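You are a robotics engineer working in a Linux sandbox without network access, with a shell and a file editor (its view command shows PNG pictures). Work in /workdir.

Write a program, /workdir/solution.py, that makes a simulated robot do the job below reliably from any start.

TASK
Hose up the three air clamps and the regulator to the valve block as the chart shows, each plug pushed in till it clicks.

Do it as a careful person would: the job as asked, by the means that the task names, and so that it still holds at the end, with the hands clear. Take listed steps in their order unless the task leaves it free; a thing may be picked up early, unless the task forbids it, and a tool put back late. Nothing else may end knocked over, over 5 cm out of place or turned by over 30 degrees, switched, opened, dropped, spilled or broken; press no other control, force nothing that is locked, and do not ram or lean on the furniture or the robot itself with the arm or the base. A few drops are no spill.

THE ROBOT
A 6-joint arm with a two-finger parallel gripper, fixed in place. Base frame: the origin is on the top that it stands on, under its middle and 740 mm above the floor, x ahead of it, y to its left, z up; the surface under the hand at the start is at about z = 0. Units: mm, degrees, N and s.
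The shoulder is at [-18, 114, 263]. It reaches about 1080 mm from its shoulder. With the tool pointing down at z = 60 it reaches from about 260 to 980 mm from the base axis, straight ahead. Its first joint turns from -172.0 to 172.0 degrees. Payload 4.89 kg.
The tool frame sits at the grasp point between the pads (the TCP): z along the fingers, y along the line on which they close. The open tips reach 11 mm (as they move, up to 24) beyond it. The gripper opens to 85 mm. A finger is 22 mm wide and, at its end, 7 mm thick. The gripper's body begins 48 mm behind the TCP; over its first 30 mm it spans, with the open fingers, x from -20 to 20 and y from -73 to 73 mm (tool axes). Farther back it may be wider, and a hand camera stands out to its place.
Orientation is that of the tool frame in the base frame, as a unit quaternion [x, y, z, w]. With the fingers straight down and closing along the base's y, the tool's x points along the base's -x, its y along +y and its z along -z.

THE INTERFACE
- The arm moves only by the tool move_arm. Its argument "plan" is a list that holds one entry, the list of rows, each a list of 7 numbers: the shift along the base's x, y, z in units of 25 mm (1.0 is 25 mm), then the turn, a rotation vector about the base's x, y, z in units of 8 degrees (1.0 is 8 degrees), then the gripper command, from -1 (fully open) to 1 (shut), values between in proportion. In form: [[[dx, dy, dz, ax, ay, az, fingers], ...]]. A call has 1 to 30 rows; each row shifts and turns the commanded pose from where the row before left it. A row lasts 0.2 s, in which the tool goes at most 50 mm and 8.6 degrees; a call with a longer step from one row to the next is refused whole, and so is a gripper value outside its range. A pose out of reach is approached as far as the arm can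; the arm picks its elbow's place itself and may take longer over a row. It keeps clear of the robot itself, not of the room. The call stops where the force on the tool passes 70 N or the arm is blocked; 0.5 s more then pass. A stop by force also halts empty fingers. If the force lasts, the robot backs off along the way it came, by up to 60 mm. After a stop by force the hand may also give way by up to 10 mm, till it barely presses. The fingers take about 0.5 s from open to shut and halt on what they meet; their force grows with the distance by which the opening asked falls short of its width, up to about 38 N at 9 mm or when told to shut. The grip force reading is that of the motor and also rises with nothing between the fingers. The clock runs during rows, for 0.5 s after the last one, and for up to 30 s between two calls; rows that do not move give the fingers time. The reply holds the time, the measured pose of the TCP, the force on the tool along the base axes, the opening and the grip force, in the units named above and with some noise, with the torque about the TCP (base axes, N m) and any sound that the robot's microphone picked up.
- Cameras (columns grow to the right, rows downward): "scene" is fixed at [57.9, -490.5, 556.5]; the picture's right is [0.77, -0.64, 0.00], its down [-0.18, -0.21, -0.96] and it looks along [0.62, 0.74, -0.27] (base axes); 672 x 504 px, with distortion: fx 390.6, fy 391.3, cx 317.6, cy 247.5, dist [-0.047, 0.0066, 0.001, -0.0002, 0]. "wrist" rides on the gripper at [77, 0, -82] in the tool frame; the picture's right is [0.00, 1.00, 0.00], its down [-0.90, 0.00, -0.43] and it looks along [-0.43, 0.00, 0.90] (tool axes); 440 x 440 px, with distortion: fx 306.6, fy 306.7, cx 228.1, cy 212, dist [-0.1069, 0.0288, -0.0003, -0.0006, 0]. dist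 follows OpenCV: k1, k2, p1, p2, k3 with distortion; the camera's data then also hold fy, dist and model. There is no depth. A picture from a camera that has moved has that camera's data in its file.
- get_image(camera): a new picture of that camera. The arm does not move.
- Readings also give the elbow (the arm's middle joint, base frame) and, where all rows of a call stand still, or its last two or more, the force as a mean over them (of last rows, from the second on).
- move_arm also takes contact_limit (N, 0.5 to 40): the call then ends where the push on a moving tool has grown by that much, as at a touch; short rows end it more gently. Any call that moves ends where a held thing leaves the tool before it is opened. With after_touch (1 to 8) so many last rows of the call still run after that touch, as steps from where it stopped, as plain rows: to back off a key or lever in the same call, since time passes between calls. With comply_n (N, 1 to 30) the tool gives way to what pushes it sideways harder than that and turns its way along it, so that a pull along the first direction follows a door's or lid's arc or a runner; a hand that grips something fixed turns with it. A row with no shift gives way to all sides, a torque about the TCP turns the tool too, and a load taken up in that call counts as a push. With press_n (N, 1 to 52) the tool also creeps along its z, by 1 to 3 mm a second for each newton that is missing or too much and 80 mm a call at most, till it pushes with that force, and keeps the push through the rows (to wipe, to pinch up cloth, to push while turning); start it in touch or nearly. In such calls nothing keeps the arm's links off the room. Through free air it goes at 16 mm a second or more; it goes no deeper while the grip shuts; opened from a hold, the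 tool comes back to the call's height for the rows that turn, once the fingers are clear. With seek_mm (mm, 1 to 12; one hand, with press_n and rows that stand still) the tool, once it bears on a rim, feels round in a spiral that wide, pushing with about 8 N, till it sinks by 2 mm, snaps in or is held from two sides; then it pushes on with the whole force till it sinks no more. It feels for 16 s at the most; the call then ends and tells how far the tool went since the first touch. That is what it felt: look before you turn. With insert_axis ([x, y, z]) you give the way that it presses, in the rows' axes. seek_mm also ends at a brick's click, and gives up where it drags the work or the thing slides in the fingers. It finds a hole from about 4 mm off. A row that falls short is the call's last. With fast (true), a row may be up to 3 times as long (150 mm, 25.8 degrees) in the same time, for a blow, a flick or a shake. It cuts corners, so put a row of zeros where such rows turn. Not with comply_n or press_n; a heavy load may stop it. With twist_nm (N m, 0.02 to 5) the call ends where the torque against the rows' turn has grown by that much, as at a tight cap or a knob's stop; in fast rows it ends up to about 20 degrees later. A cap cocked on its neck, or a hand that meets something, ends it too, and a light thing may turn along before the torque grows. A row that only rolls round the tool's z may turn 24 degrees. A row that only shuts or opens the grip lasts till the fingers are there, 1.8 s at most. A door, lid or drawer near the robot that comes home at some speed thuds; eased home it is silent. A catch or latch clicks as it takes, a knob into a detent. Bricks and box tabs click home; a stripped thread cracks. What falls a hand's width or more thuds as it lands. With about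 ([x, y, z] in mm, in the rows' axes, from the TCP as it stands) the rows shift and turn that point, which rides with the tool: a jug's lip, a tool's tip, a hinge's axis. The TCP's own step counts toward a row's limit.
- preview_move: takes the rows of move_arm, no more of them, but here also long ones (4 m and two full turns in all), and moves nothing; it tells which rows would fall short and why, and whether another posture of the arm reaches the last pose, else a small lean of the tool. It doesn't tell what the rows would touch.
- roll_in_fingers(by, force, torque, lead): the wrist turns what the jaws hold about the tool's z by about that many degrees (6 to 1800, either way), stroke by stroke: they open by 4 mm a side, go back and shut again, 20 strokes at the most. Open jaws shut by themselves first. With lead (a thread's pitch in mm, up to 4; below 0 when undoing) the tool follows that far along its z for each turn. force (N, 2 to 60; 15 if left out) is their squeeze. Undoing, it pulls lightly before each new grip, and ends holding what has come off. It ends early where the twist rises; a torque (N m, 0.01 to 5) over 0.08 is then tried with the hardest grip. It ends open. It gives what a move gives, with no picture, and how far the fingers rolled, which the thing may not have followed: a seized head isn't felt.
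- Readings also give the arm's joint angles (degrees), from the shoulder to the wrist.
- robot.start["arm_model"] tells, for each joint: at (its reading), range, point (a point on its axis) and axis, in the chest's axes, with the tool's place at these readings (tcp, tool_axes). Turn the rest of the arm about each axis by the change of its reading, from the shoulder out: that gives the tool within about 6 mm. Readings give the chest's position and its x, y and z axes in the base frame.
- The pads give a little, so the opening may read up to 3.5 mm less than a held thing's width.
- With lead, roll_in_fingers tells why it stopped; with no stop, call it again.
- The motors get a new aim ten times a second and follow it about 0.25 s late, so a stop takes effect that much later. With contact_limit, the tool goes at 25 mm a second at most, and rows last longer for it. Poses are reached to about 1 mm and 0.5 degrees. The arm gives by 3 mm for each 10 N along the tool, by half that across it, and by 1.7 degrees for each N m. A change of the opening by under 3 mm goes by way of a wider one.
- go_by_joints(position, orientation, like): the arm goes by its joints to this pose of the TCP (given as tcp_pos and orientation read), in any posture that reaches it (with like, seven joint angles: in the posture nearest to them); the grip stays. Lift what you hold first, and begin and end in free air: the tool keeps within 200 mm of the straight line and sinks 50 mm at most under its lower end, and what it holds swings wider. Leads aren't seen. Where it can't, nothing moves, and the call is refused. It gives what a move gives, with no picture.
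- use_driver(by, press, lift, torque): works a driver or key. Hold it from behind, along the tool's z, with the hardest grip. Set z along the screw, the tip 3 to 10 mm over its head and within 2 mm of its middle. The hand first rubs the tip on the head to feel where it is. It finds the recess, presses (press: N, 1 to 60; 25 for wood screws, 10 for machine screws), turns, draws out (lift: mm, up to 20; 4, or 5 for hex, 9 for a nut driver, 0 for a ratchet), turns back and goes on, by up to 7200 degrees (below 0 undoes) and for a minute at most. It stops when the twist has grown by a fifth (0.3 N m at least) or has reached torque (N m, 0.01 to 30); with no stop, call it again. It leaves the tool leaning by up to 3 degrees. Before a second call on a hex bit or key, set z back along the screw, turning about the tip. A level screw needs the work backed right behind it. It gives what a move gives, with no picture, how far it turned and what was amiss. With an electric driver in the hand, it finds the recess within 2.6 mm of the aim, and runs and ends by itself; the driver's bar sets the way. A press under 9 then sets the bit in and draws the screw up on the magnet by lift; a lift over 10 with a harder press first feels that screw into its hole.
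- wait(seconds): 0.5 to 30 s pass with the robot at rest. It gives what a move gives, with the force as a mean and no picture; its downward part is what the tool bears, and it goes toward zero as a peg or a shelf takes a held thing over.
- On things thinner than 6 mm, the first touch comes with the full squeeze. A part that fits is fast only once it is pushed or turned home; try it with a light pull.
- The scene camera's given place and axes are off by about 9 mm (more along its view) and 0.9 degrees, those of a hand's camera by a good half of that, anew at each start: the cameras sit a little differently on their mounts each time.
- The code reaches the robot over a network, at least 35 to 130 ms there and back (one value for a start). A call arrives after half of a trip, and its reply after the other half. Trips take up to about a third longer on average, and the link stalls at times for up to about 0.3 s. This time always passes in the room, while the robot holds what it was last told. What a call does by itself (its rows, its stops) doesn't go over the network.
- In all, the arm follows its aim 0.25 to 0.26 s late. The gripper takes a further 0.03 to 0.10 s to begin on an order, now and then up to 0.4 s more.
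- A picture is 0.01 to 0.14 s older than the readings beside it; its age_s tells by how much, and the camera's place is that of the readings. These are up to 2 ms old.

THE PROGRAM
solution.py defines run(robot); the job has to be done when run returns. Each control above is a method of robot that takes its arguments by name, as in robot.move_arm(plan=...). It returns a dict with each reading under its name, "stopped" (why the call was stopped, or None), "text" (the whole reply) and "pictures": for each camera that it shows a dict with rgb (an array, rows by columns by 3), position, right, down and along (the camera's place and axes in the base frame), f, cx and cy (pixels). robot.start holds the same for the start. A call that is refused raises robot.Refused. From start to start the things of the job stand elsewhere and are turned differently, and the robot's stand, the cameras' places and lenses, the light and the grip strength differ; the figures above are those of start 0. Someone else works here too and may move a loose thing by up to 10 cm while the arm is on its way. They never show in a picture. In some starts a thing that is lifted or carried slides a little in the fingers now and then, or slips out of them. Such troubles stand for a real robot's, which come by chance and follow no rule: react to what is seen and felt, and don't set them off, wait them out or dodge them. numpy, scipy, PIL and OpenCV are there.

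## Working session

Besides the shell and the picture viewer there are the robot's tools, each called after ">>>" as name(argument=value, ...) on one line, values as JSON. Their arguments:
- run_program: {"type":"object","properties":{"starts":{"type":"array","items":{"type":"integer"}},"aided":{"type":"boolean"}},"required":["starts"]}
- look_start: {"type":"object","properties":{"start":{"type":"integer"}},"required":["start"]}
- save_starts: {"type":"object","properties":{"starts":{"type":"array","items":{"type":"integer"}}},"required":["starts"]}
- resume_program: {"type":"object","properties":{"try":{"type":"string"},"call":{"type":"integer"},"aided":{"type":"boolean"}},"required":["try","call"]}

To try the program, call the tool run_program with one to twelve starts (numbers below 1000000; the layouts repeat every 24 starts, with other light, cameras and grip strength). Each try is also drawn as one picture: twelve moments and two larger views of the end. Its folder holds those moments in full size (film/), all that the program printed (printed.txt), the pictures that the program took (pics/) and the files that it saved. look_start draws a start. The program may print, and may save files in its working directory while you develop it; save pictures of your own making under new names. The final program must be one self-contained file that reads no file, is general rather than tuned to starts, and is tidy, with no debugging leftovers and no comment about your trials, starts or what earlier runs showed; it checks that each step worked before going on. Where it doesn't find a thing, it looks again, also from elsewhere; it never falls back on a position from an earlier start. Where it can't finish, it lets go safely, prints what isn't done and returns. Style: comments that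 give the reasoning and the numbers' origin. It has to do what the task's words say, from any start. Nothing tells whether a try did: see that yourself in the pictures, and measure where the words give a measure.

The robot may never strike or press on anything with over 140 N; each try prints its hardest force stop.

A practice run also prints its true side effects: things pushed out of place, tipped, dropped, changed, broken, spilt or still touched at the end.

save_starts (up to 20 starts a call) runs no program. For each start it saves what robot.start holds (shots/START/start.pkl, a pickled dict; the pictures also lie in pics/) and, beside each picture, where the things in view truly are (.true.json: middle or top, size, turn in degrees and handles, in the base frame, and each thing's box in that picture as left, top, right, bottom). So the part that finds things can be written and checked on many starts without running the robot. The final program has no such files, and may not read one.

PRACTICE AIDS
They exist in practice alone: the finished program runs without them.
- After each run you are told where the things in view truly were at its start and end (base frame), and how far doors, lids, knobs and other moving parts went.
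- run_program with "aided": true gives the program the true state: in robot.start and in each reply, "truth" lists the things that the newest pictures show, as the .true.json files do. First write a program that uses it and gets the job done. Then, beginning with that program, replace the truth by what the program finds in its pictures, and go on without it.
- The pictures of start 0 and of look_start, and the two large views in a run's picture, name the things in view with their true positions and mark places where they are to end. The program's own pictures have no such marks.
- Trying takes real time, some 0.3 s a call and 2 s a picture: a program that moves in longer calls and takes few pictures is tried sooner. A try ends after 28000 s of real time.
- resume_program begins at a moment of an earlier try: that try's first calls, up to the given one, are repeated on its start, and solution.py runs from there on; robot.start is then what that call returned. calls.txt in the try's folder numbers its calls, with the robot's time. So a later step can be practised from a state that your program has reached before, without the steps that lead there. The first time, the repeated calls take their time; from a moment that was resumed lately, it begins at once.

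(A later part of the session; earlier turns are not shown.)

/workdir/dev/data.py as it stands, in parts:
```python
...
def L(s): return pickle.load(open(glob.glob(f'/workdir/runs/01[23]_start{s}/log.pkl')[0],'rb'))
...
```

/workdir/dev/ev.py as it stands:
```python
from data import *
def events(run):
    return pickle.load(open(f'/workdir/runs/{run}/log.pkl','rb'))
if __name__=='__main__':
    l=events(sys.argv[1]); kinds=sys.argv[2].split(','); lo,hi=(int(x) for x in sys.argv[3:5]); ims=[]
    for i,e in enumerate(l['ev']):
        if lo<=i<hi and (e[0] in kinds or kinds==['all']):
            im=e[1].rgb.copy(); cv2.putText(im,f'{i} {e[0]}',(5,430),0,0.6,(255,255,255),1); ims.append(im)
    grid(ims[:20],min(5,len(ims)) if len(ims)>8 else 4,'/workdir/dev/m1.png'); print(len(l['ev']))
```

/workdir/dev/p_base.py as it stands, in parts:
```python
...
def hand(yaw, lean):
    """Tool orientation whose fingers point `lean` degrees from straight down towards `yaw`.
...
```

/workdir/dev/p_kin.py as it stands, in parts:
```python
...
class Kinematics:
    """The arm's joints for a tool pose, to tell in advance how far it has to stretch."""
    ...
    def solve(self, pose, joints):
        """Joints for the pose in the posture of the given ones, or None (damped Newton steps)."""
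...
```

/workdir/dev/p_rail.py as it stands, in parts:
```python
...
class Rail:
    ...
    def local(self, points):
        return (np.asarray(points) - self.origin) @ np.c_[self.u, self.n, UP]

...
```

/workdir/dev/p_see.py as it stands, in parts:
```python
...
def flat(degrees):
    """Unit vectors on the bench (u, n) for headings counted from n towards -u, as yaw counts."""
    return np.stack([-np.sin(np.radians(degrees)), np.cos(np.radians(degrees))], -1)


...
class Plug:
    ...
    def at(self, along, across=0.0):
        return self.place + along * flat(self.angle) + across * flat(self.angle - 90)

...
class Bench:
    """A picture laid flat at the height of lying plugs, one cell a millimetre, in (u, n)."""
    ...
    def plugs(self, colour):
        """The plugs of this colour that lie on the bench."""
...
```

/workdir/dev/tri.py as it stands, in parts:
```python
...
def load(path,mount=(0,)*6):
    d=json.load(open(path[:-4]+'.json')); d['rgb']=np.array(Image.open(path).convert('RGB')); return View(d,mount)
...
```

View /workdir/dev/m1.png

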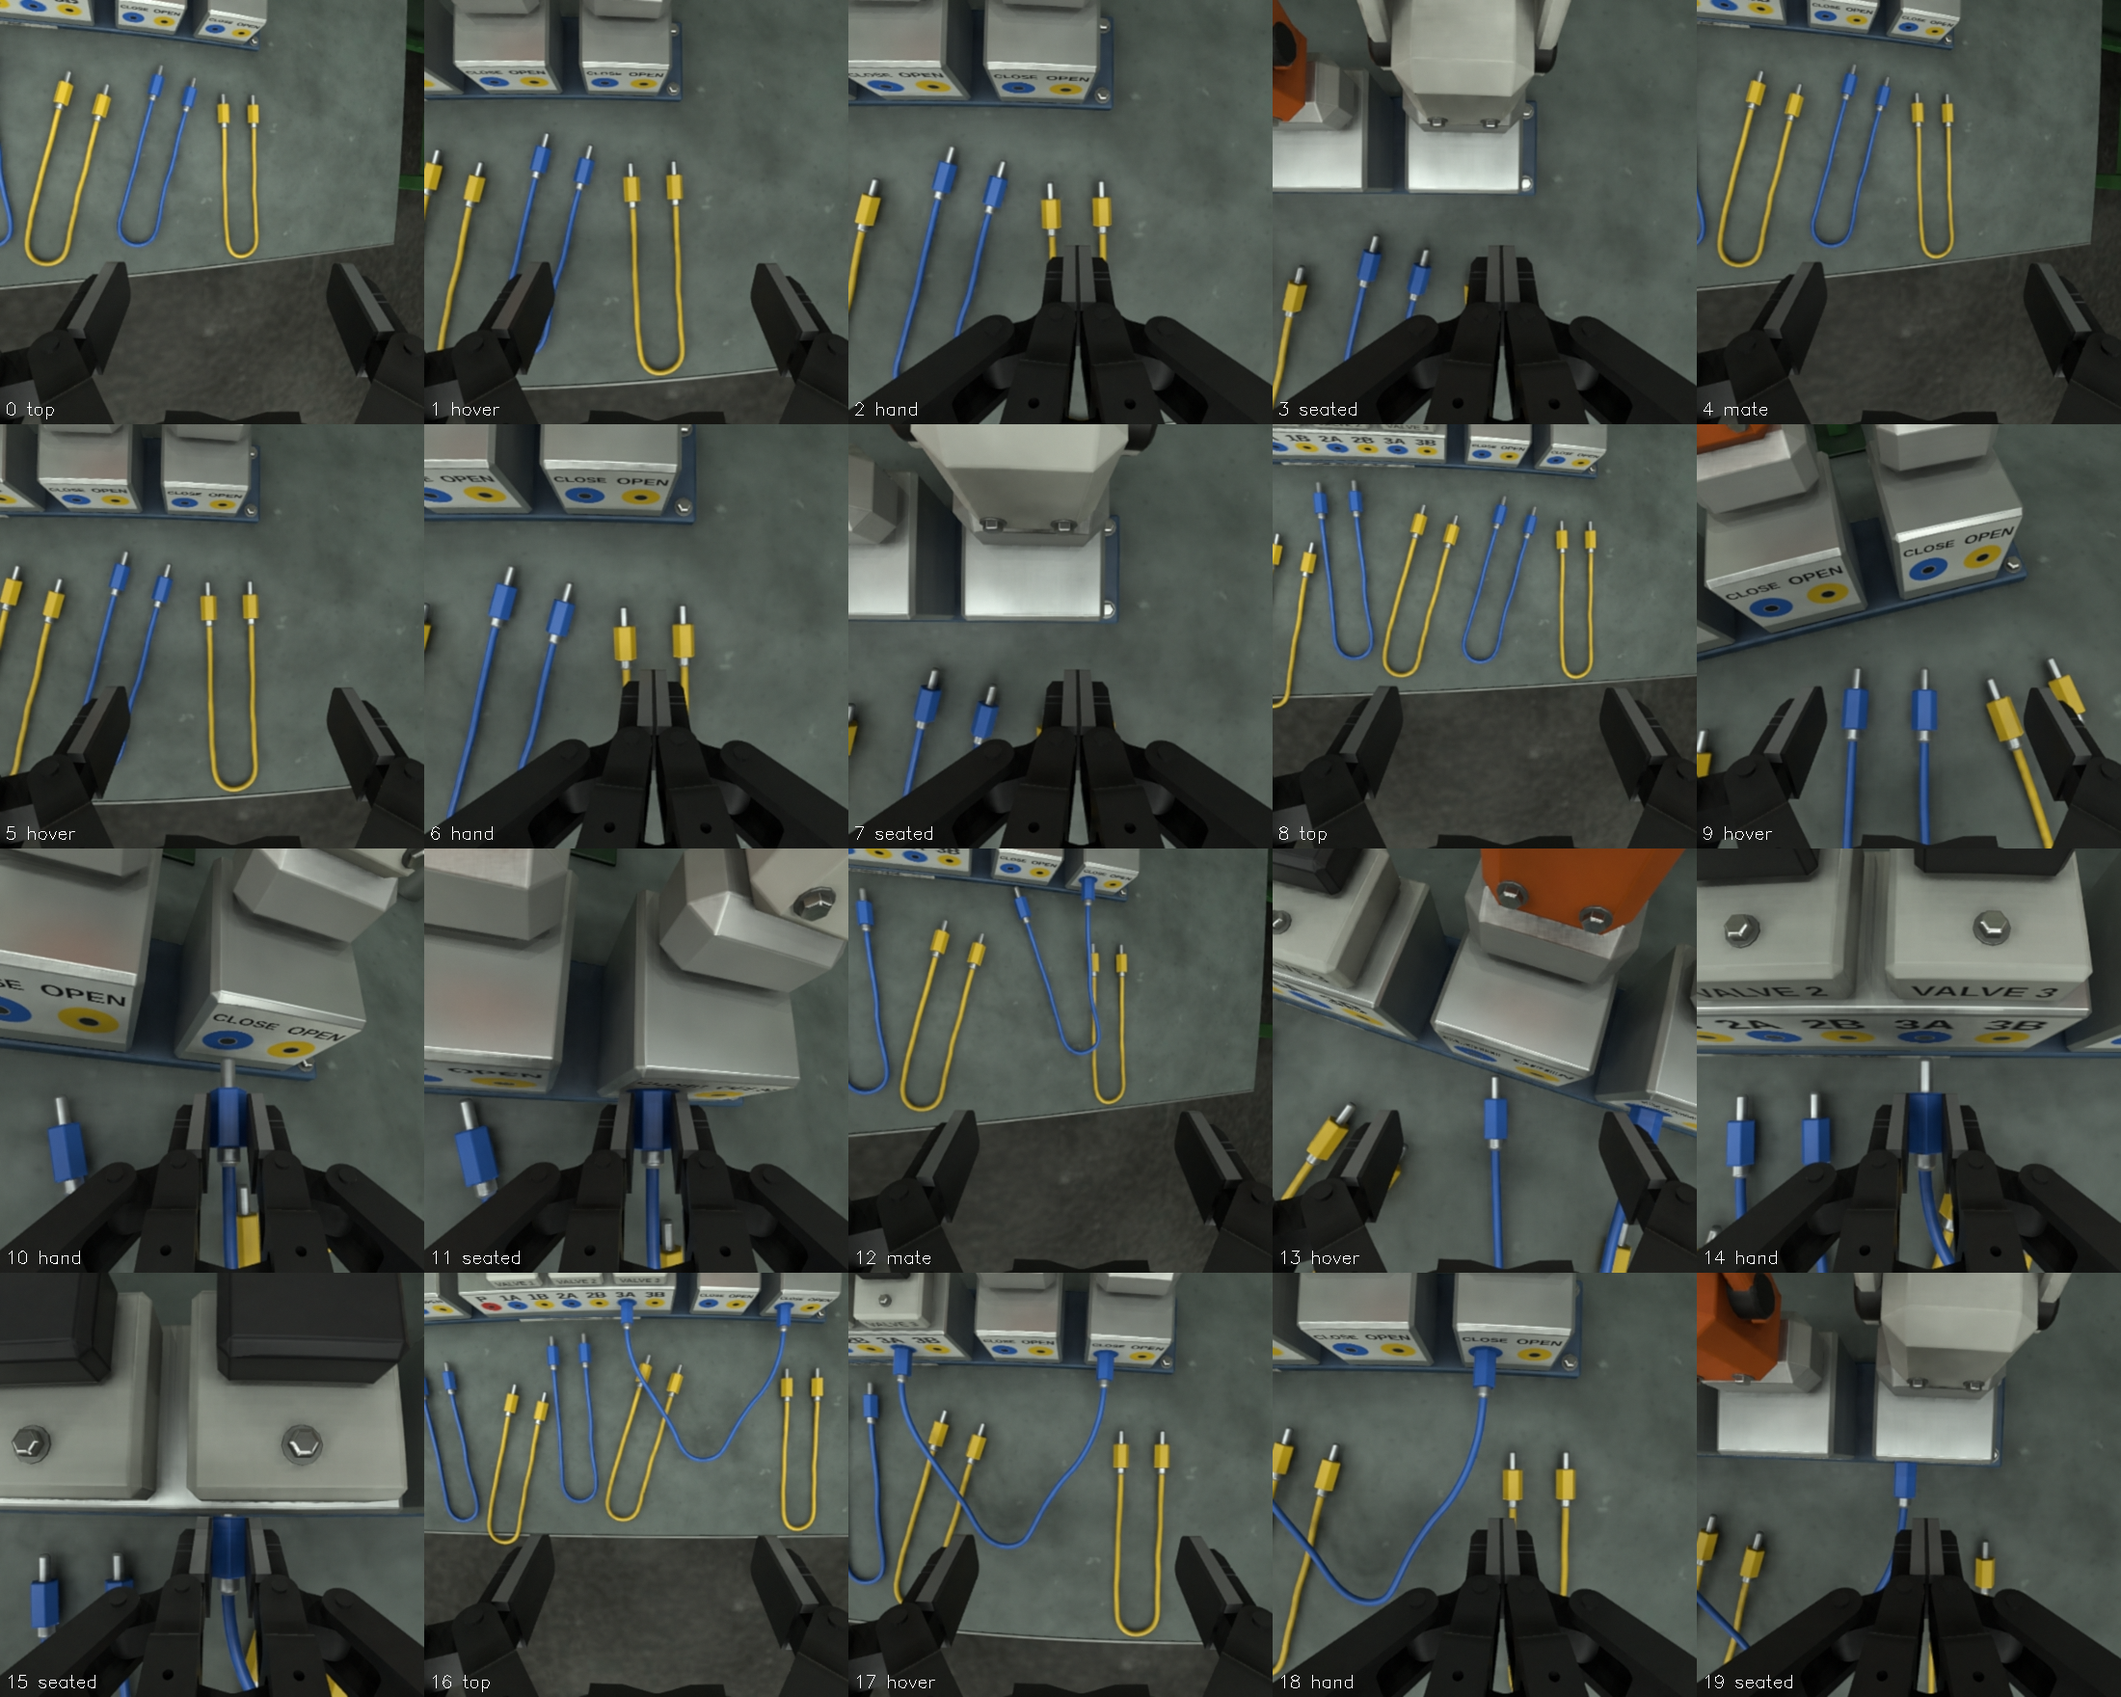

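```bash
cd /workdir/dev; python3 ev.py 014_start29 top,mate,hover 20 58; cat > t_reach.py <<'EOF'
from data import *
CORNER=np.array([-11,0,23.7])
for s in range(24,48):
    l=L(s); rail=l['rail']; d=pickle.load(open(f'/workdir/shots/{s-24 if s!=28 else 28}/start.pkl','rb'))
    K=Kinematics(d); q0=K.solve((rail.at(200,-150,100),hand(rail.yaw,30)),K.rest)
    def hold(place,angle,z,lean=45):
        r=hand(rail.yaw+angle,lean); c=np.asarray(place)-5*flat(angle)
        return rail.at(c[0],c[1],z)-r.apply(CORNER),r
    b=Bench(l['survey'][0],rail); out=[]
    for c in ('blue','yellow'):
        for p in b.plugs(c):
            best=None
            for lean in (45,35,25,15,5):
                q=K.solve(hold(p.place,p.angle,0,lean),q0); q2=K.solve(hold(p.place,p.angle,60,lean),q0)
                if q is not None and q2 is not None and q[1]<82 and q2[2]>16: best=lean; break
            if best!=45: out.append(f"{c[0]}({p.place[0]:.0f},{p.place[1]:.0f},{p.angle:.0f}):{best}")
    print(s,rail.local(K.points[0])[:2].round(),*out)
EOF
python3 t_reach.py
```

```text
58
24 [-442.  150.] y(457,-159,-16):None y(412,-144,-18):25
25 [-382.  110.] y(433,-92,28):15 y(474,-69,29):5
26 [-381.  111.] b(340,-122,38):35 b(302,-150,37):35 y(405,-113,28):25 y(446,-90,31):15
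27 [-441.  150.] y(436,-190,0):None y(388,-188,0):5
28 [-443.  150.] b(368,-56,8):35 y(494,-84,-6):None y(447,-79,-6):None
29 [-442.  149.] y(412,-97,0):15 y(460,-95,4):None
30 [-382.  110.] y(468,-118,16):5 y(423,-128,16):25
31 [-443.  149.] b(324,-104,8):35
32 [-392.  151.]
33 [-392.   99.]
34 [-382.   60.] y(450,-84,13):25
35 [-383.   60.]
36 [-391.   98.]
37 [-382.  111.] y(484,-116,29):5 y(443,-138,29):15
38 [-443.  149.] y(438,-117,-10):None y(484,-125,-10):None
39 [-442.  151.] y(430,-119,-8):5 y(476,-125,-8):None
40 [-392.  100.] y(486,-112,-5):15 y(440,-108,-5):35
41 [-382.   60.]
42 [-382.   60.] y(474,-148,0):25
43 [-382.  110.] y(425,-120,33):15 y(465,-95,33):5
44 [-382.  110.] y(457,-62,32):15 y(497,-37,33):5
45 [-382.  110.] y(408,-150,0):35 y(454,-150,0):15
46 [-381.   61.] b(294,-178,56):35
47 [-392.   51.] y(439,-157,-2):35
```

View /workdir/dev/m1.png

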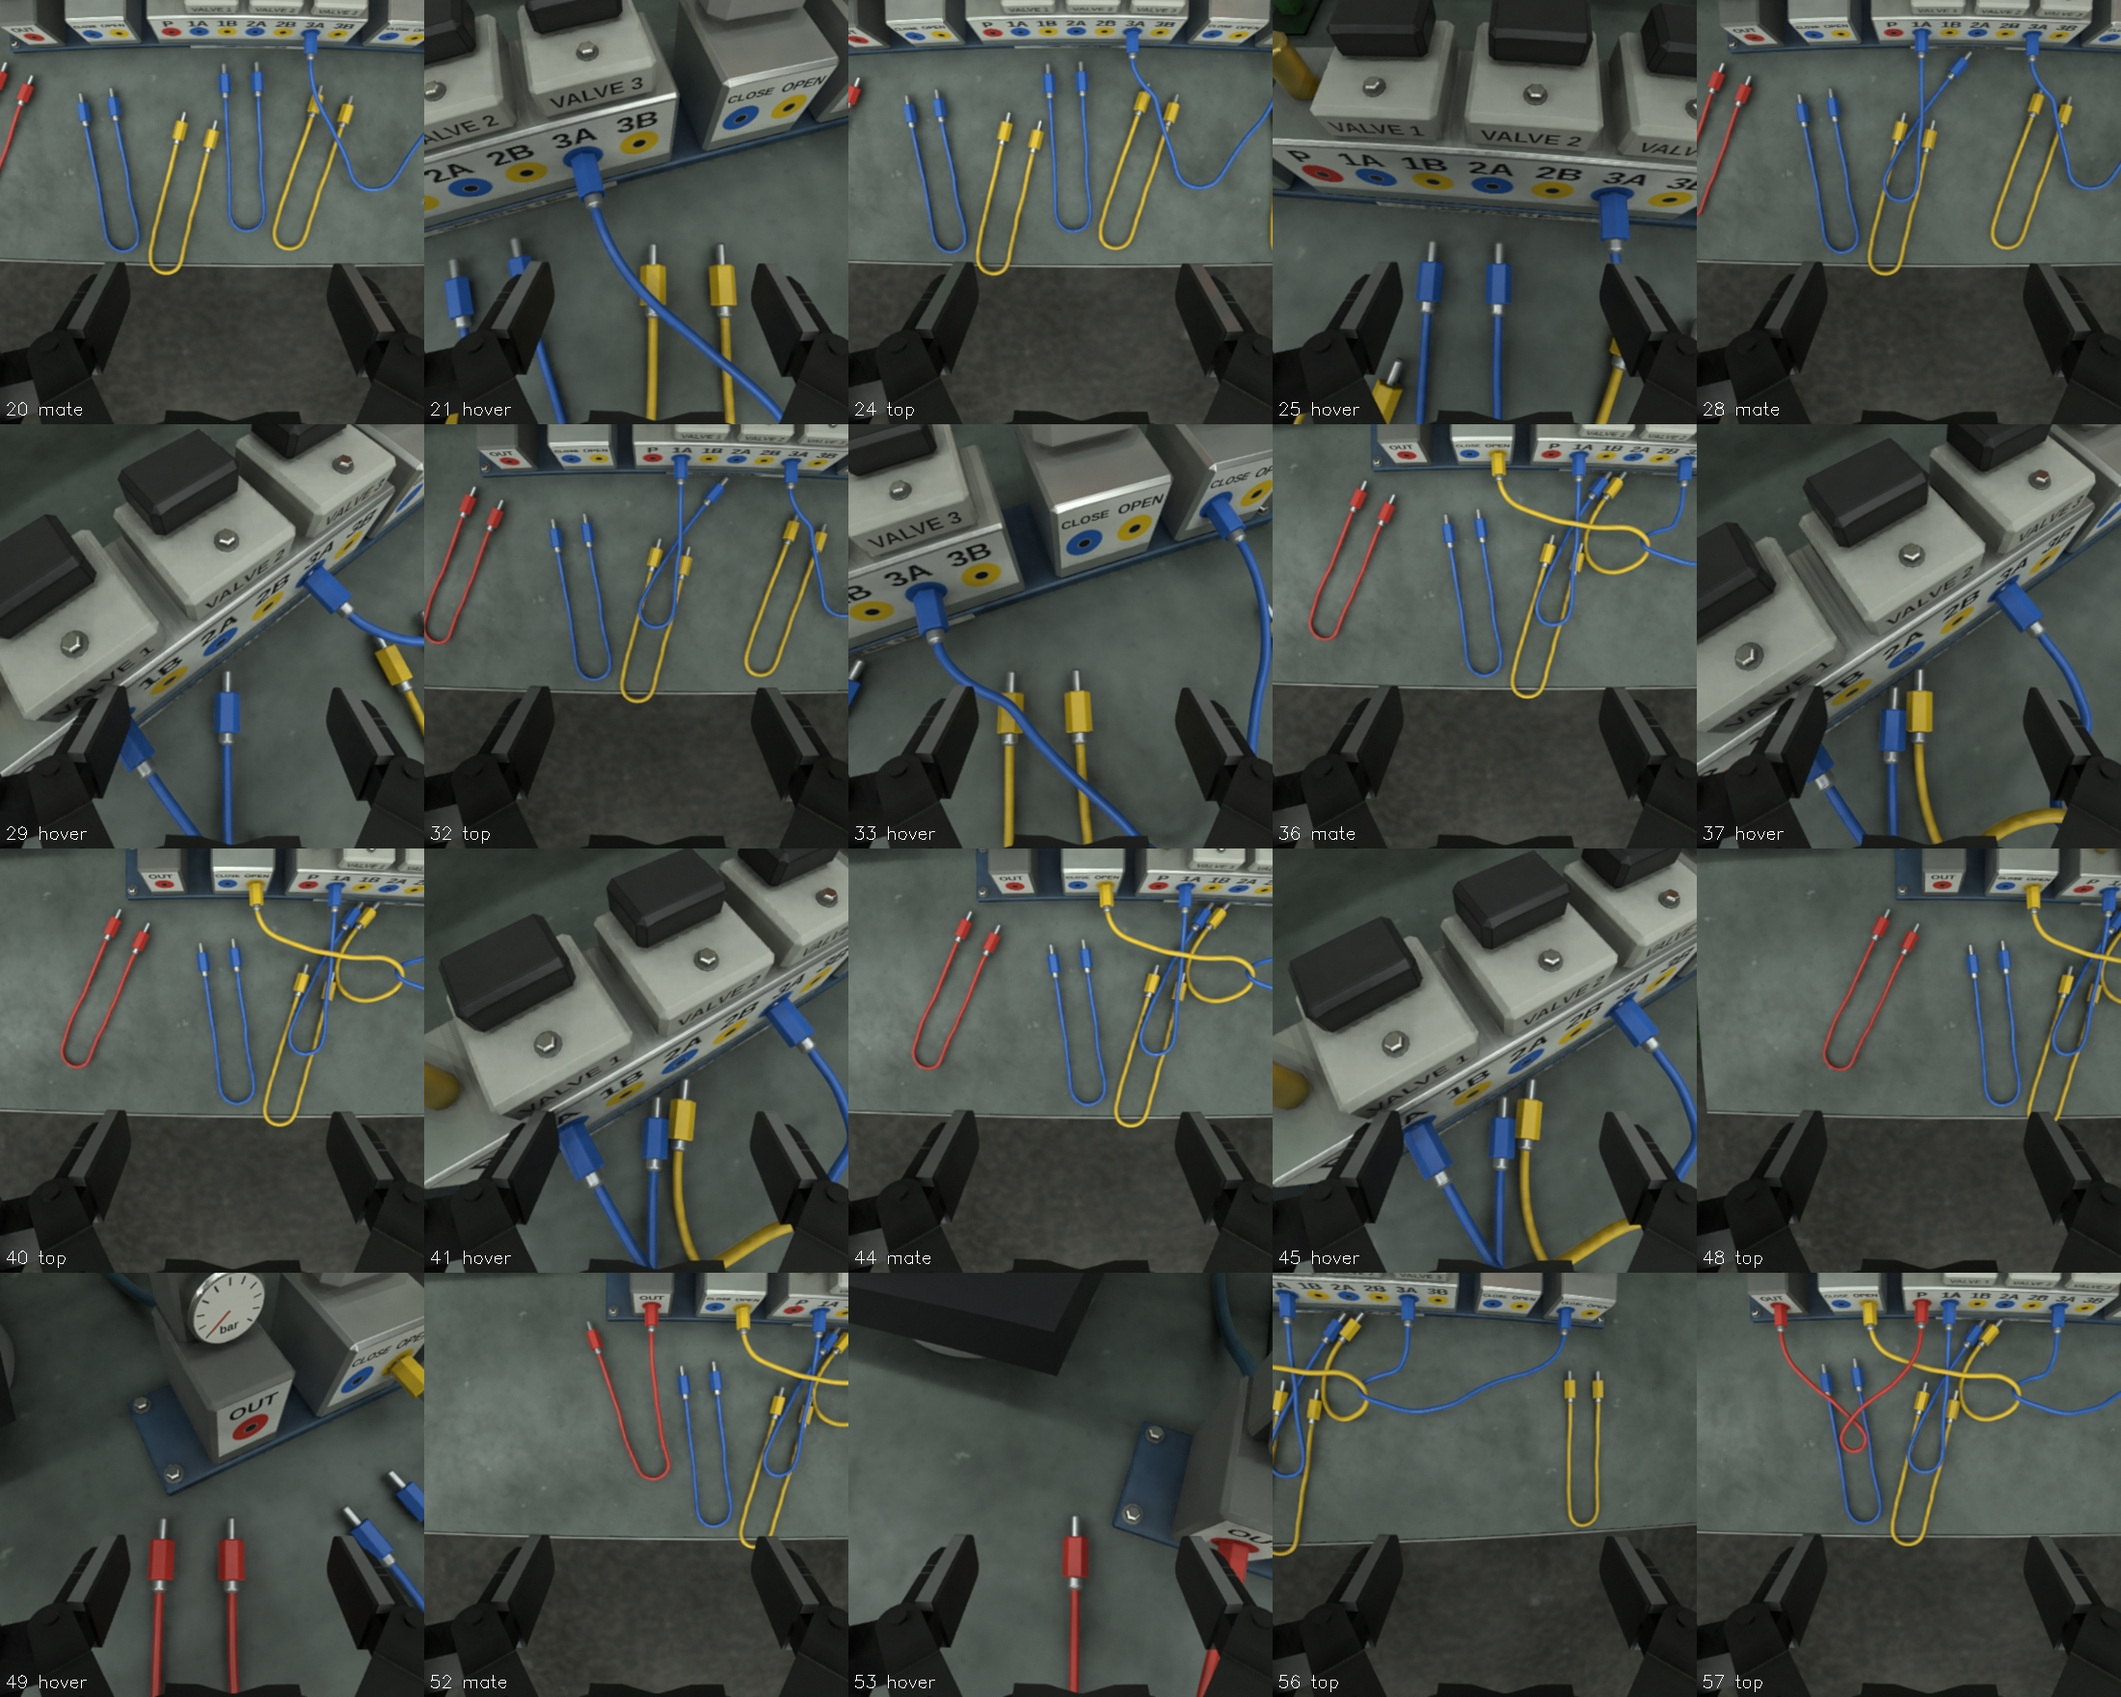

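```bash
cd /workdir/dev; wc -l *.py ../solution.py; cat p_base.py p_kin.py p_arm.py
```

```text
   46 ba0.py
   21 col.py
   22 data.py
    9 ev.py
   14 kin.py
   35 lib0.py
   18 mont.py
  101 p_arm.py
  137 p_base.py
   37 p_kin.py
  110 p_rail.py
  203 p_see.py
   61 p_setup.py
    8 t1.py
   17 t_reach.py
   11 t_see.py
   19 t_trace.py
   13 tri.py
   50 ../solution.py
  932 total
import numpy as np
import cv2
from scipy import ndimage
from scipy.optimize import least_squares
from scipy.spatial import cKDTree
from scipy.spatial.transform import Rotation

UP = np.array([0.0, 0.0, 1.0])
COLOURS = ("red", "blue", "yellow")


class GiveUp(Exception):
    """The job cannot be carried on."""


def heading(degrees):
    return np.array([np.cos(np.radians(degrees)), np.sin(np.radians(degrees)), 0.0])


def wrap(degrees):
    return (degrees + 180.0) % 360.0 - 180.0


def bearing(vector):
    return np.degrees(np.arctan2(vector[1], vector[0]))


def hand(yaw, lean):
    """Tool orientation whose fingers point `lean` degrees from straight down towards `yaw`.

    The fingers close level and across that heading; the camera is on the leading side.
    """
    ahead, s, c = heading(yaw), np.sin(np.radians(lean)), np.cos(np.radians(lean))
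    x, z = ahead * c + UP * s, ahead * s - UP * c
    return Rotation.from_matrix(np.c_[x, np.cross(z, x), z])


class View:
    """A picture with its lens and its place. `mount` corrects the camera's seat on the hand:
    a shift (mm) and a rotation vector (degrees) in the camera's own axes."""

    def __init__(self, picture, mount=(0, 0, 0, 0, 0, 0)):
        self.rgb = np.asarray(picture["rgb"])
        self.K = np.array([[picture["f"], 0, picture["cx"]],
                           [0, picture.get("fy", picture["f"]), picture["cy"]], [0, 0, 1.0]])
        self.dist = np.array(picture.get("dist", np.zeros(5)), float)
        self.told_at = np.array(picture["position"], float)
        self.told_axes = Rotation.from_matrix(np.c_[picture["right"], picture["down"], picture["along"]]).as_matrix()
        self.seat(mount)

    def seat(self, mount):
        self.at = self.told_at + self.told_axes @ np.array(mount[:3], float)
        self.axes = self.told_axes @ Rotation.from_rotvec(np.array(mount[3:], float), degrees=True).as_matrix()

    def project(self, points):
        """Pixels of points; those behind or far beside the lens land outside the picture."""
        c = (np.asarray(points, float) - self.at) @ self.axes
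        depth = np.maximum(c[..., 2], 1e-3)
        x, y = np.clip(c[..., 0] / depth, -2, 2), np.clip(c[..., 1] / depth, -2, 2)
        k1, k2, p1, p2, k3 = self.dist
        r2 = x * x + y * y
        gain = 1 + r2 * (k1 + r2 * (k2 + r2 * k3))
        u = x * gain + 2 * p1 * x * y + p2 * (r2 + 2 * x * x)
        v = y * gain + p1 * (r2 + 2 * y * y) + 2 * p2 * x * y
        pixels = np.stack([u * self.K[0, 0] + self.K[0, 2], v * self.K[1, 1] + self.K[1, 2]], -1)
        return np.where(c[..., 2:] > 1, pixels, -1000.0)

    def straighten(self, pixels):
        """Pixels as points on the plane one unit ahead of an ideal lens."""
        return cv2.undistortPoints(np.asarray(pixels, float).reshape(-1, 1, 2), self.K, self.dist)[:, 0]

    def on_plane(self, pixels, origin, normal=UP):
        flat = self.straighten(pixels)
        rays = np.c_[flat, np.ones(len(flat))] @ self.axes.T
        reach = (np.asarray(origin) - self.at) @ normal / (rays @ normal)
        return self.at + rays * np.where(reach > 0, reach, 1e6)[:, None]

    def sees(self, points, margin=0):
        pixels = self.project(points)
        return np.all((pixels >= margin) & (pixels <= np.array(self.rgb.shape[1::-1]) - 1 - margin), -1)

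    def sample(self, image, points):
        """Values of an image of this view at a 2-D array of points; 0 outside it."""
        return cv2.remap(image, self.project(points).astype(np.float32), None, cv2.INTER_LINEAR)


def tints(rgb):
    """How strongly each pixel shows each hose colour: about 1 on a plug, 0 on anything grey.

    The colour cast is taken out first: most of any picture here is grey. The strength is the
    saturation, which hardly depends on the light (0.6 on all three plastics). Hue limits lie
    halfway to the nearest other paint, the orange clamp and the green frames.
    """
    pixels = rgb[::4, ::4].reshape(-1, 3).astype(np.float32) + 1
    pixels = pixels[(pixels.max(1) < 250) & (pixels.mean(1) >= np.percentile(pixels.mean(1), 30))]
    cast = np.median(pixels / pixels.mean(1, keepdims=True), 0)
    r, g, b = np.moveaxis(rgb.astype(np.float32) / cast, -1, 0)
    bright = np.maximum(np.maximum(r, g), b) + 12
    warm = (g - b) / np.maximum(r - b, 1)
    cool = (g - r) / np.maximum(b - r, 1)
    chromas = {"red": (r - np.maximum(g, b)) * (warm < 0.2) * (warm > -0.4),
               "yellow": (r - b) * (warm > 0.5) * (warm < 1.15),
               "blue": (b - r) * (cool > -0.05) * (cool < 0.65)}
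    result = {}
    for colour, chroma in chromas.items():
        chroma = np.maximum(chroma * (bright > 45), 0).astype(np.float32)
        # Blur widens what is saturated, so an edge is put where the chroma is down to about half.
        share = chroma / (cv2.dilate(chroma, np.ones((5, 5))) + 1)
        result[colour] = (np.clip(chroma / bright / 0.5, 0, 1) * np.clip((share - 0.25) / 0.35, 0, 1)).astype(np.float32)
    return result


def rough_hose_area(views):
    """Middle of the hoses on the bench and the direction in which they are spread, or None.

    Yellow is used since nothing else on the bench has it. Its lines on the chart are told apart
    by their white ground.
    """
    cells = []
    for view in views:
        bright = view.rgb.max(2)
        ground = cv2.medianBlur(view.rgb.min(2), 15)
        rows, cols = np.nonzero((tints(view.rgb)["yellow"] > 0.55) & (ground < 0.72 * bright))
        if len(rows):
            points = view.on_plane(np.c_[cols, rows], 5 * UP)[:, :2]
            cells += list(np.round(points[np.linalg.norm(points, axis=1) < 1100] / 10))
    if len(cells) < 20:
        return None
    cells = np.unique(cells, axis=0) * 10
    # Keep the densest patch of the size that three hoses lying abreast can have.
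    tree = cKDTree(cells)
    middle = cells[np.argmax(tree.query_ball_point(cells, 250, return_length=True))]
    for _ in range(3):
        patch = cells[tree.query_ball_point(middle, 350)]
        middle = patch.mean(0)
    spread = np.linalg.svd(patch - middle, full_matrices=False)[2][0]
    return np.r_[middle, 0], bearing(spread if spread @ middle > 0 else -spread)
from p_base import *  #DEV


class Kinematics:
    """The arm's joints for a tool pose, to tell in advance how far it has to stretch."""

    def __init__(self, start):
        model = start["arm_model"]
        self.real = [i for i, axis in enumerate(model["axis"]) if np.any(axis)]
        self.rest, self.range, self.points, self.axes = (
            np.array(model[key], float)[self.real] for key in ("at", "range", "point", "axis"))
        chest = np.array(start["chest position"], float)
        self.points += chest
        self.tcp, self.tool = model["tcp"] + chest, np.array(model["tool_axes"], float).T

    def chain(self, joints):
        """Points on the joints' axes, the axes, and the tool's place and axes."""
        turn, shift, points, axes = np.eye(3), np.zeros(3), [], []
        for point, axis, angle in zip(self.points, self.axes, np.radians(joints - self.rest)):
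            points.append(turn @ point + shift)
            axes.append(turn @ axis)
            step = cv2.Rodrigues(axes[-1] * angle)[0]
            turn, shift = step @ turn, step @ (shift - points[-1]) + points[-1]
        return np.array(points), np.array(axes), turn @ self.tcp + shift, turn @ self.tool

    def solve(self, pose, joints):
        """Joints for the pose in the posture of the given ones, or None (damped Newton steps)."""
        wanted = pose[1].as_matrix()
        for _ in range(60):
            points, axes, tcp, tool = self.chain(joints)
            miss = np.r_[(pose[0] - tcp) / 300, cv2.Rodrigues(wanted @ tool.T)[0].ravel()]
            if np.linalg.norm(miss) < 1e-3:
                return joints
            jacobian = np.c_[np.cross(axes, tcp - points) / 300, axes].T
            step = np.degrees(jacobian.T @ np.linalg.solve(jacobian @ jacobian.T + 2e-3 * np.eye(6), miss))
            joints = np.clip(joints + step / max(1, abs(step).max() / 20), *self.range.T)
        return None
from p_kin import *  #DEV

# The camera's seat in the tool frame and its lean towards the fingers, from the robot's data sheet.
CAMERA_AT = np.array([77.0, 0.0, -82.0])
CAMERA_LEAN = 25.5


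def camera_pose(eye, yaw, lean=CAMERA_LEAN):
    """Tool pose that puts the hand camera at `eye`; with the default lean it looks straight down."""
    turn = hand(yaw, lean)
    return np.asarray(eye) - turn.apply(CAMERA_AT), turn


def turned(pose, pivot, rotation_vector):
    """The pose swung about a point (degrees)."""
    turn = Rotation.from_rotvec(rotation_vector, degrees=True)
    return pivot + turn.apply(pose[0] - pivot), turn * pose[1]


class Arm:
    """Moves in absolute poses. Rows are relative to the commanded pose, so that is kept here."""

    def __init__(self, robot):
        self.robot = robot
        self.reply = robot.start
        self.kinematics = Kinematics(robot.start)
        self.aim = self.pose()
        self.grip = 1 - 2 * min(self.reply["opening"], 85) / 85
        self.mount = np.zeros(6)
        self.sounds = []

    def pose(self):
        return np.array(self.reply["tcp_pos"], float), Rotation.from_quat(self.reply["orientation"])

    def force(self):
        return np.array(self.reply.get("mean force", self.reply["ft_force"]), float)

    def reaches(self, *poses):
        """Whether the poses leave the arm bent. A flatter upper arm would come down on the clamps,
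        whose handles stand only 50 mm below the shoulder."""
        joints = np.array(self.reply["joint angles"], float)[self.kinematics.real]
        for pose in poses:
            joints = self.kinematics.solve(pose, joints)
            if joints is None or joints[1] > 74 or not 32 < joints[2] < 160 or joints[4] < 15 or abs(joints[5]) > 165:
                return False
        return True

    def send(self, rows, **options):
        """Run rows of (shift in mm, turn in degrees). Returns False if they did not all run."""
        for first in range(0, len(rows), 30):
            part = rows[first:first + 30]
            plan = [[*map(float, np.r_[np.divide(d, 25), np.divide(w, 8)]), float(self.grip)] for d, w in part]
            self.reply = self.robot.move_arm(plan=[plan], **options)
            if self.reply.get("heard"):
                self.sounds.append(str(self.reply["heard"]))
            for d, w in part:
                self.aim = self.aim[0] + d, Rotation.from_rotvec(w, degrees=True) * self.aim[1]
            place, turn = self.pose()
            astray = np.linalg.norm(place - self.aim[0]) > 8 or (turn * self.aim[1].inv()).magnitude() > 0.06
            if self.reply["stopped"] or astray or "press_n" in options:
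                if "contact_limit" not in options and "press_n" not in options:  #DEV
                    print("STOP", self.reply["stopped"], astray, place, self.aim[0].round(), self.reply["joint angles"])  #DEV
                self.aim = place, turn
                return False
        return True

    def rows_to(self, poses, step):
        rows, (p0, r0) = [], self.aim
        for p, r in poses:
            d, w = np.asarray(p) - p0, (r * r0.inv()).as_rotvec(degrees=True)
            count = int(np.ceil(max(np.linalg.norm(d) / step, np.linalg.norm(w) / min(8, step / 3), 1)))
            rows += [(d / count, w / count)] * count
            p0, r0 = np.asarray(p), r
        return rows

    def go(self, *poses, step=45, opening=None, rest=0, **options):
        """Straight lines through the poses, `step` mm a row; `rest` still rows let the arm settle."""
        if opening is not None:
            self.grip = 1 - 2 * opening / 85
        return self.send(self.rows_to(poses, step) + [(np.zeros(3), np.zeros(3))] * rest, **options)

    def shift(self, by, **options):
        return self.go((self.aim[0] + by, self.aim[1]), **options)

    def fingers(self, opening, rows=3):
        self.go(opening=opening, rest=rows)

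    def swing(self, pose):
        """Up, round the first joint and down. A straight line could fold the elbow out backwards."""
        (p0, r0), (p1, r1) = self.aim, pose
        hub = self.kinematics.points[0] * [1, 1, 0] + max(p0[2] + 30, p1[2]) * UP
        radii = [np.linalg.norm((p - hub)[:2]) for p in (p0, p1)]
        start, sweep = bearing(p0 - hub), bearing(p1 - hub) - bearing(p0 - hub)
        turn = (r1 * r0.inv()).as_rotvec()
        arc = [(hub + np.interp(t, [0, 1], radii) * heading(start + t * sweep), Rotation.from_rotvec(t * turn) * r0)
               for t in np.linspace(0, 1, 7)]
        return self.go(*arc, pose, opening=85, rest=1)

    def look(self, camera="wrist"):
        picture = self.robot.get_image(camera=camera)["pictures"][camera]
        return View(picture, self.mount) if camera == "wrist" else View(picture)
```

```bash
cd /workdir/dev; cat p_rail.py p_setup.py
```

```text
from p_arm import *  #DEV

# The ports from left to right, with their ring colour and their place along the rail (mm from P),
# as triangulated with the hand camera. All lie in one upright face.
PORTS = [("REGULATOR OUT", "red", -187), ("GREEN CLOSE", "blue", -105), ("GREEN OPEN", "yellow", -69),
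         ("P", "red", 0), ("1A", "blue", 36), ("1B", "yellow", 72), ("2A", "blue", 108),
         ("2B", "yellow", 144), ("3A", "blue", 180), ("3B", "yellow", 216),
         ("ORANGE CLOSE", "blue", 285), ("ORANGE OPEN", "yellow", 321),
         ("WHITE CLOSE", "blue", 385), ("WHITE OPEN", "yellow", 421)]
PORT_NAME, PORT_COLOUR, PORT_U = (np.array(column) for column in zip(*PORTS))
PORT_HEIGHT = 50.0
RING_RADIUS = 12.0


class Rail:
    """Frame of the rail: u along the ports, n into them, z up; origin on the bench under port P."""

    def __init__(self, x, y, z, yaw):
        self.values = np.array([x, y, z, yaw], float)
        self.origin, self.yaw = self.values[:3], yaw
        self.u, self.n = heading(yaw - 90), heading(yaw)

    def at(self, u, n, z):
        u, n, z = (np.asarray(v, float)[..., None] for v in (u, n, z))
        return self.origin + u * self.u + n * self.n + z * UP

    def local(self, points):
        return (np.asarray(points) - self.origin) @ np.c_[self.u, self.n, UP]

    def port(self, index):
        return self.at(PORT_U[index], 0, PORT_HEIGHT)


def match_rail(view):
    """The rail's rough frame from one high view, by laying the port pattern over colour spots."""
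    spots = {}
    for colour, tint in tints(view.rgb).items():
        solid = (tint > 0.5) & (view.rgb.max(2) > 70)
        _, _, stats, middles = cv2.connectedComponentsWithStats(solid.astype(np.uint8))
        small = (stats[:, cv2.CC_STAT_AREA] > 12) & (stats[:, 2:4].max(1) < 32)
        spots[colour] = view.on_plane(middles[small], PORT_HEIGHT * UP) if small.any() else np.zeros((0, 3))

    def matches(rail, within):
        found = []
        for index, colour in enumerate(PORT_COLOUR):
            gaps = np.linalg.norm(spots[colour] - rail.port(index), axis=1)
            if len(gaps) and gaps.min() < within:
                found.append((index, spots[colour][gaps.argmin()]))
        return found

    best, best_count = None, 6
    for blue in spots["blue"]:
        for yellow in spots["yellow"]:
            if abs(np.linalg.norm(yellow - blue) - 36) > 5:
                continue
            yaw = bearing(yellow - blue) + 90
            for u in PORT_U[PORT_COLOUR == "blue"]:
                rail = Rail(*(blue - u * heading(yaw - 90))[:2], 0, yaw)
                for within in (12, 10, 7):
                    found = matches(rail, within)
                    if len(found) < 3:
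                        break
                    us, points = PORT_U[[i for i, _ in found]], np.array([p for _, p in found])
                    way = bearing((us - us.mean()) @ points)
                    rail = Rail(*(points.mean(0) - us.mean() * heading(way))[:2], 0, way + 90)
                if len(found) > best_count:
                    best, best_count = rail, len(found)
    return best


def find_rings(view, rail, slack):
    """Pixels of the middles of the whole port rings in view, by port index."""
    us, zs = np.arange(-220, 460, 0.5), np.arange(10, 90, 0.5)
    face = rail.at(us[None, :], 0, zs[:, None])
    outside = ~view.sees(face, 2)
    found = {}
    for colour, tint in tints(view.rgb).items():
        labels, _ = ndimage.label(ndimage.binary_fill_holes(view.sample(tint, face) > 0.5))
        for label, box in enumerate(ndimage.find_objects(labels), 1):
            rows, cols = np.nonzero(labels[box] == label)
            if len(rows) < 500 or ndimage.binary_dilation(labels == label)[outside].any():
                continue
            u, z = us[cols + box[1].start], zs[rows + box[0].start]
            # An even disc spreads by half its radius in every direction.
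            radii = 2 * np.sqrt(np.linalg.eigvalsh(np.cov(u, z)))
            index = np.argmin(abs(PORT_U - u.mean()) + 1000 * (PORT_COLOUR != colour))
            if np.all(abs(radii / RING_RADIUS - 1) < slack) and abs(PORT_U[index] - u.mean()) < 18:
                found[index] = view.project(rail.at(u.mean(), 0, z.mean()))
    return found


def fit_rail_and_mount(views, rail):
    """The rail's frame and the camera's true seat together, from the rings seen in several views."""
    mount = np.zeros(6)
    for slack in (0.3, 0.1):
        rings = [find_rings(view, rail, slack) for view in views]
        if sum(len(found) > 1 for found in rings) < 4:
            return None

        def misses(x):
            errors = [x[4:] / [8, 8, 8, 1, 1, 1] * 0.3]  # the seat is told to about 5 mm and half a degree
            for view, found in zip(views, rings):
                view.seat(x[4:])
                if found:
                    errors.append((view.project(Rail(*x[:4]).port(list(found))) - list(found.values())).ravel())
            return np.concatenate(errors)

        fit = least_squares(misses, np.r_[rail.values, mount], loss="soft_l1", f_scale=0.5)
        rail, mount, error = Rail(*fit.x[:4]), fit.x[4:], np.median(abs(misses(fit.x)))
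    return (rail, mount, error) if error < 0.8 else None
from p_rail import *  #DEV


def locate_rail(arm):
    """The rail's rough frame, from above the hoses; failing that, from all round the robot."""
    views = [View(picture) for picture in arm.robot.start["pictures"].values()]
    for sweep in (None, None, 45, 0, -45, 70):
        area = rough_hose_area(views)
        if sweep is None and area:
            # The hoses' middle comes out too far along the bench, since far pixels cover more of it.
            middle, along = area
            pose = camera_pose(middle - 130 * heading(along) + 480 * UP, along + 90)
        else:
            pose = camera_pose(560 * heading(sweep or 0) + 480 * UP, (sweep or 0) + 130)
        for _ in range(8):
            if arm.reaches(pose):
                arm.swing(pose)
                views.append(arm.look())
                rail = match_rail(views[-1])
                if rail:
                    return rail
                break
            pose = pose[0] * [0.95, 0.95, 1], pose[1]
    raise GiveUp("the ports were not found")


def within_reach(arm, rail, pose, pivot):
    """The pose, leant sideways about the pivot just as far as the arm needs to get there, or None."""
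    for roll in (0, -10, -20, -30, -40, 10, 20, 30):
        leant = turned(pose, pivot, roll * rail.n)
        if arm.reaches(leant):
            return leant
    return None


def calibrate(arm, rail):
    """Fit the rail and the camera's seat from near views at different headings and leans."""
    views = []
    for back in (0, 25):
        for u, n, z, yaw, lean in [(-130, -110, 85, 0, 50), (-20, -120, 85, -35, 55), (90, -170, 150, 0, 30),
                                   (130, -120, 85, 35, 50), (250, -120, 110, -30, 40), (340, -110, 90, -20, 50)]:
            place = rail.at(u, n - back, z + back)
            pose = within_reach(arm, rail, (place, hand(rail.yaw + yaw, lean)), place)
            if pose and arm.go(pose, rest=1):
                views.append(arm.look())
        fit = fit_rail_and_mount(views, rail)
        if fit:
            rail, arm.mount, error = fit
            arm.cal = views; print('cal', rail.values.round(2), arm.mount.round(2), round(error, 2))  #DEV
            return rail
    raise GiveUp("the ports could not be measured")


def look_down(arm, rail, u, n=-175, height=440):
    """A view of the ports and the bench's whole depth around `u`. Looking 8 degrees backwards
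    puts nearly all of it above the open fingers in the picture."""
    pose = camera_pose(rail.at(u, n, height), rail.yaw, CAMERA_LEAN - 8)
    pose = within_reach(arm, rail, pose, rail.at(u, n, 0))
    if pose:
        arm.go(pose, opening=85, rest=1)
    return arm.look()
```

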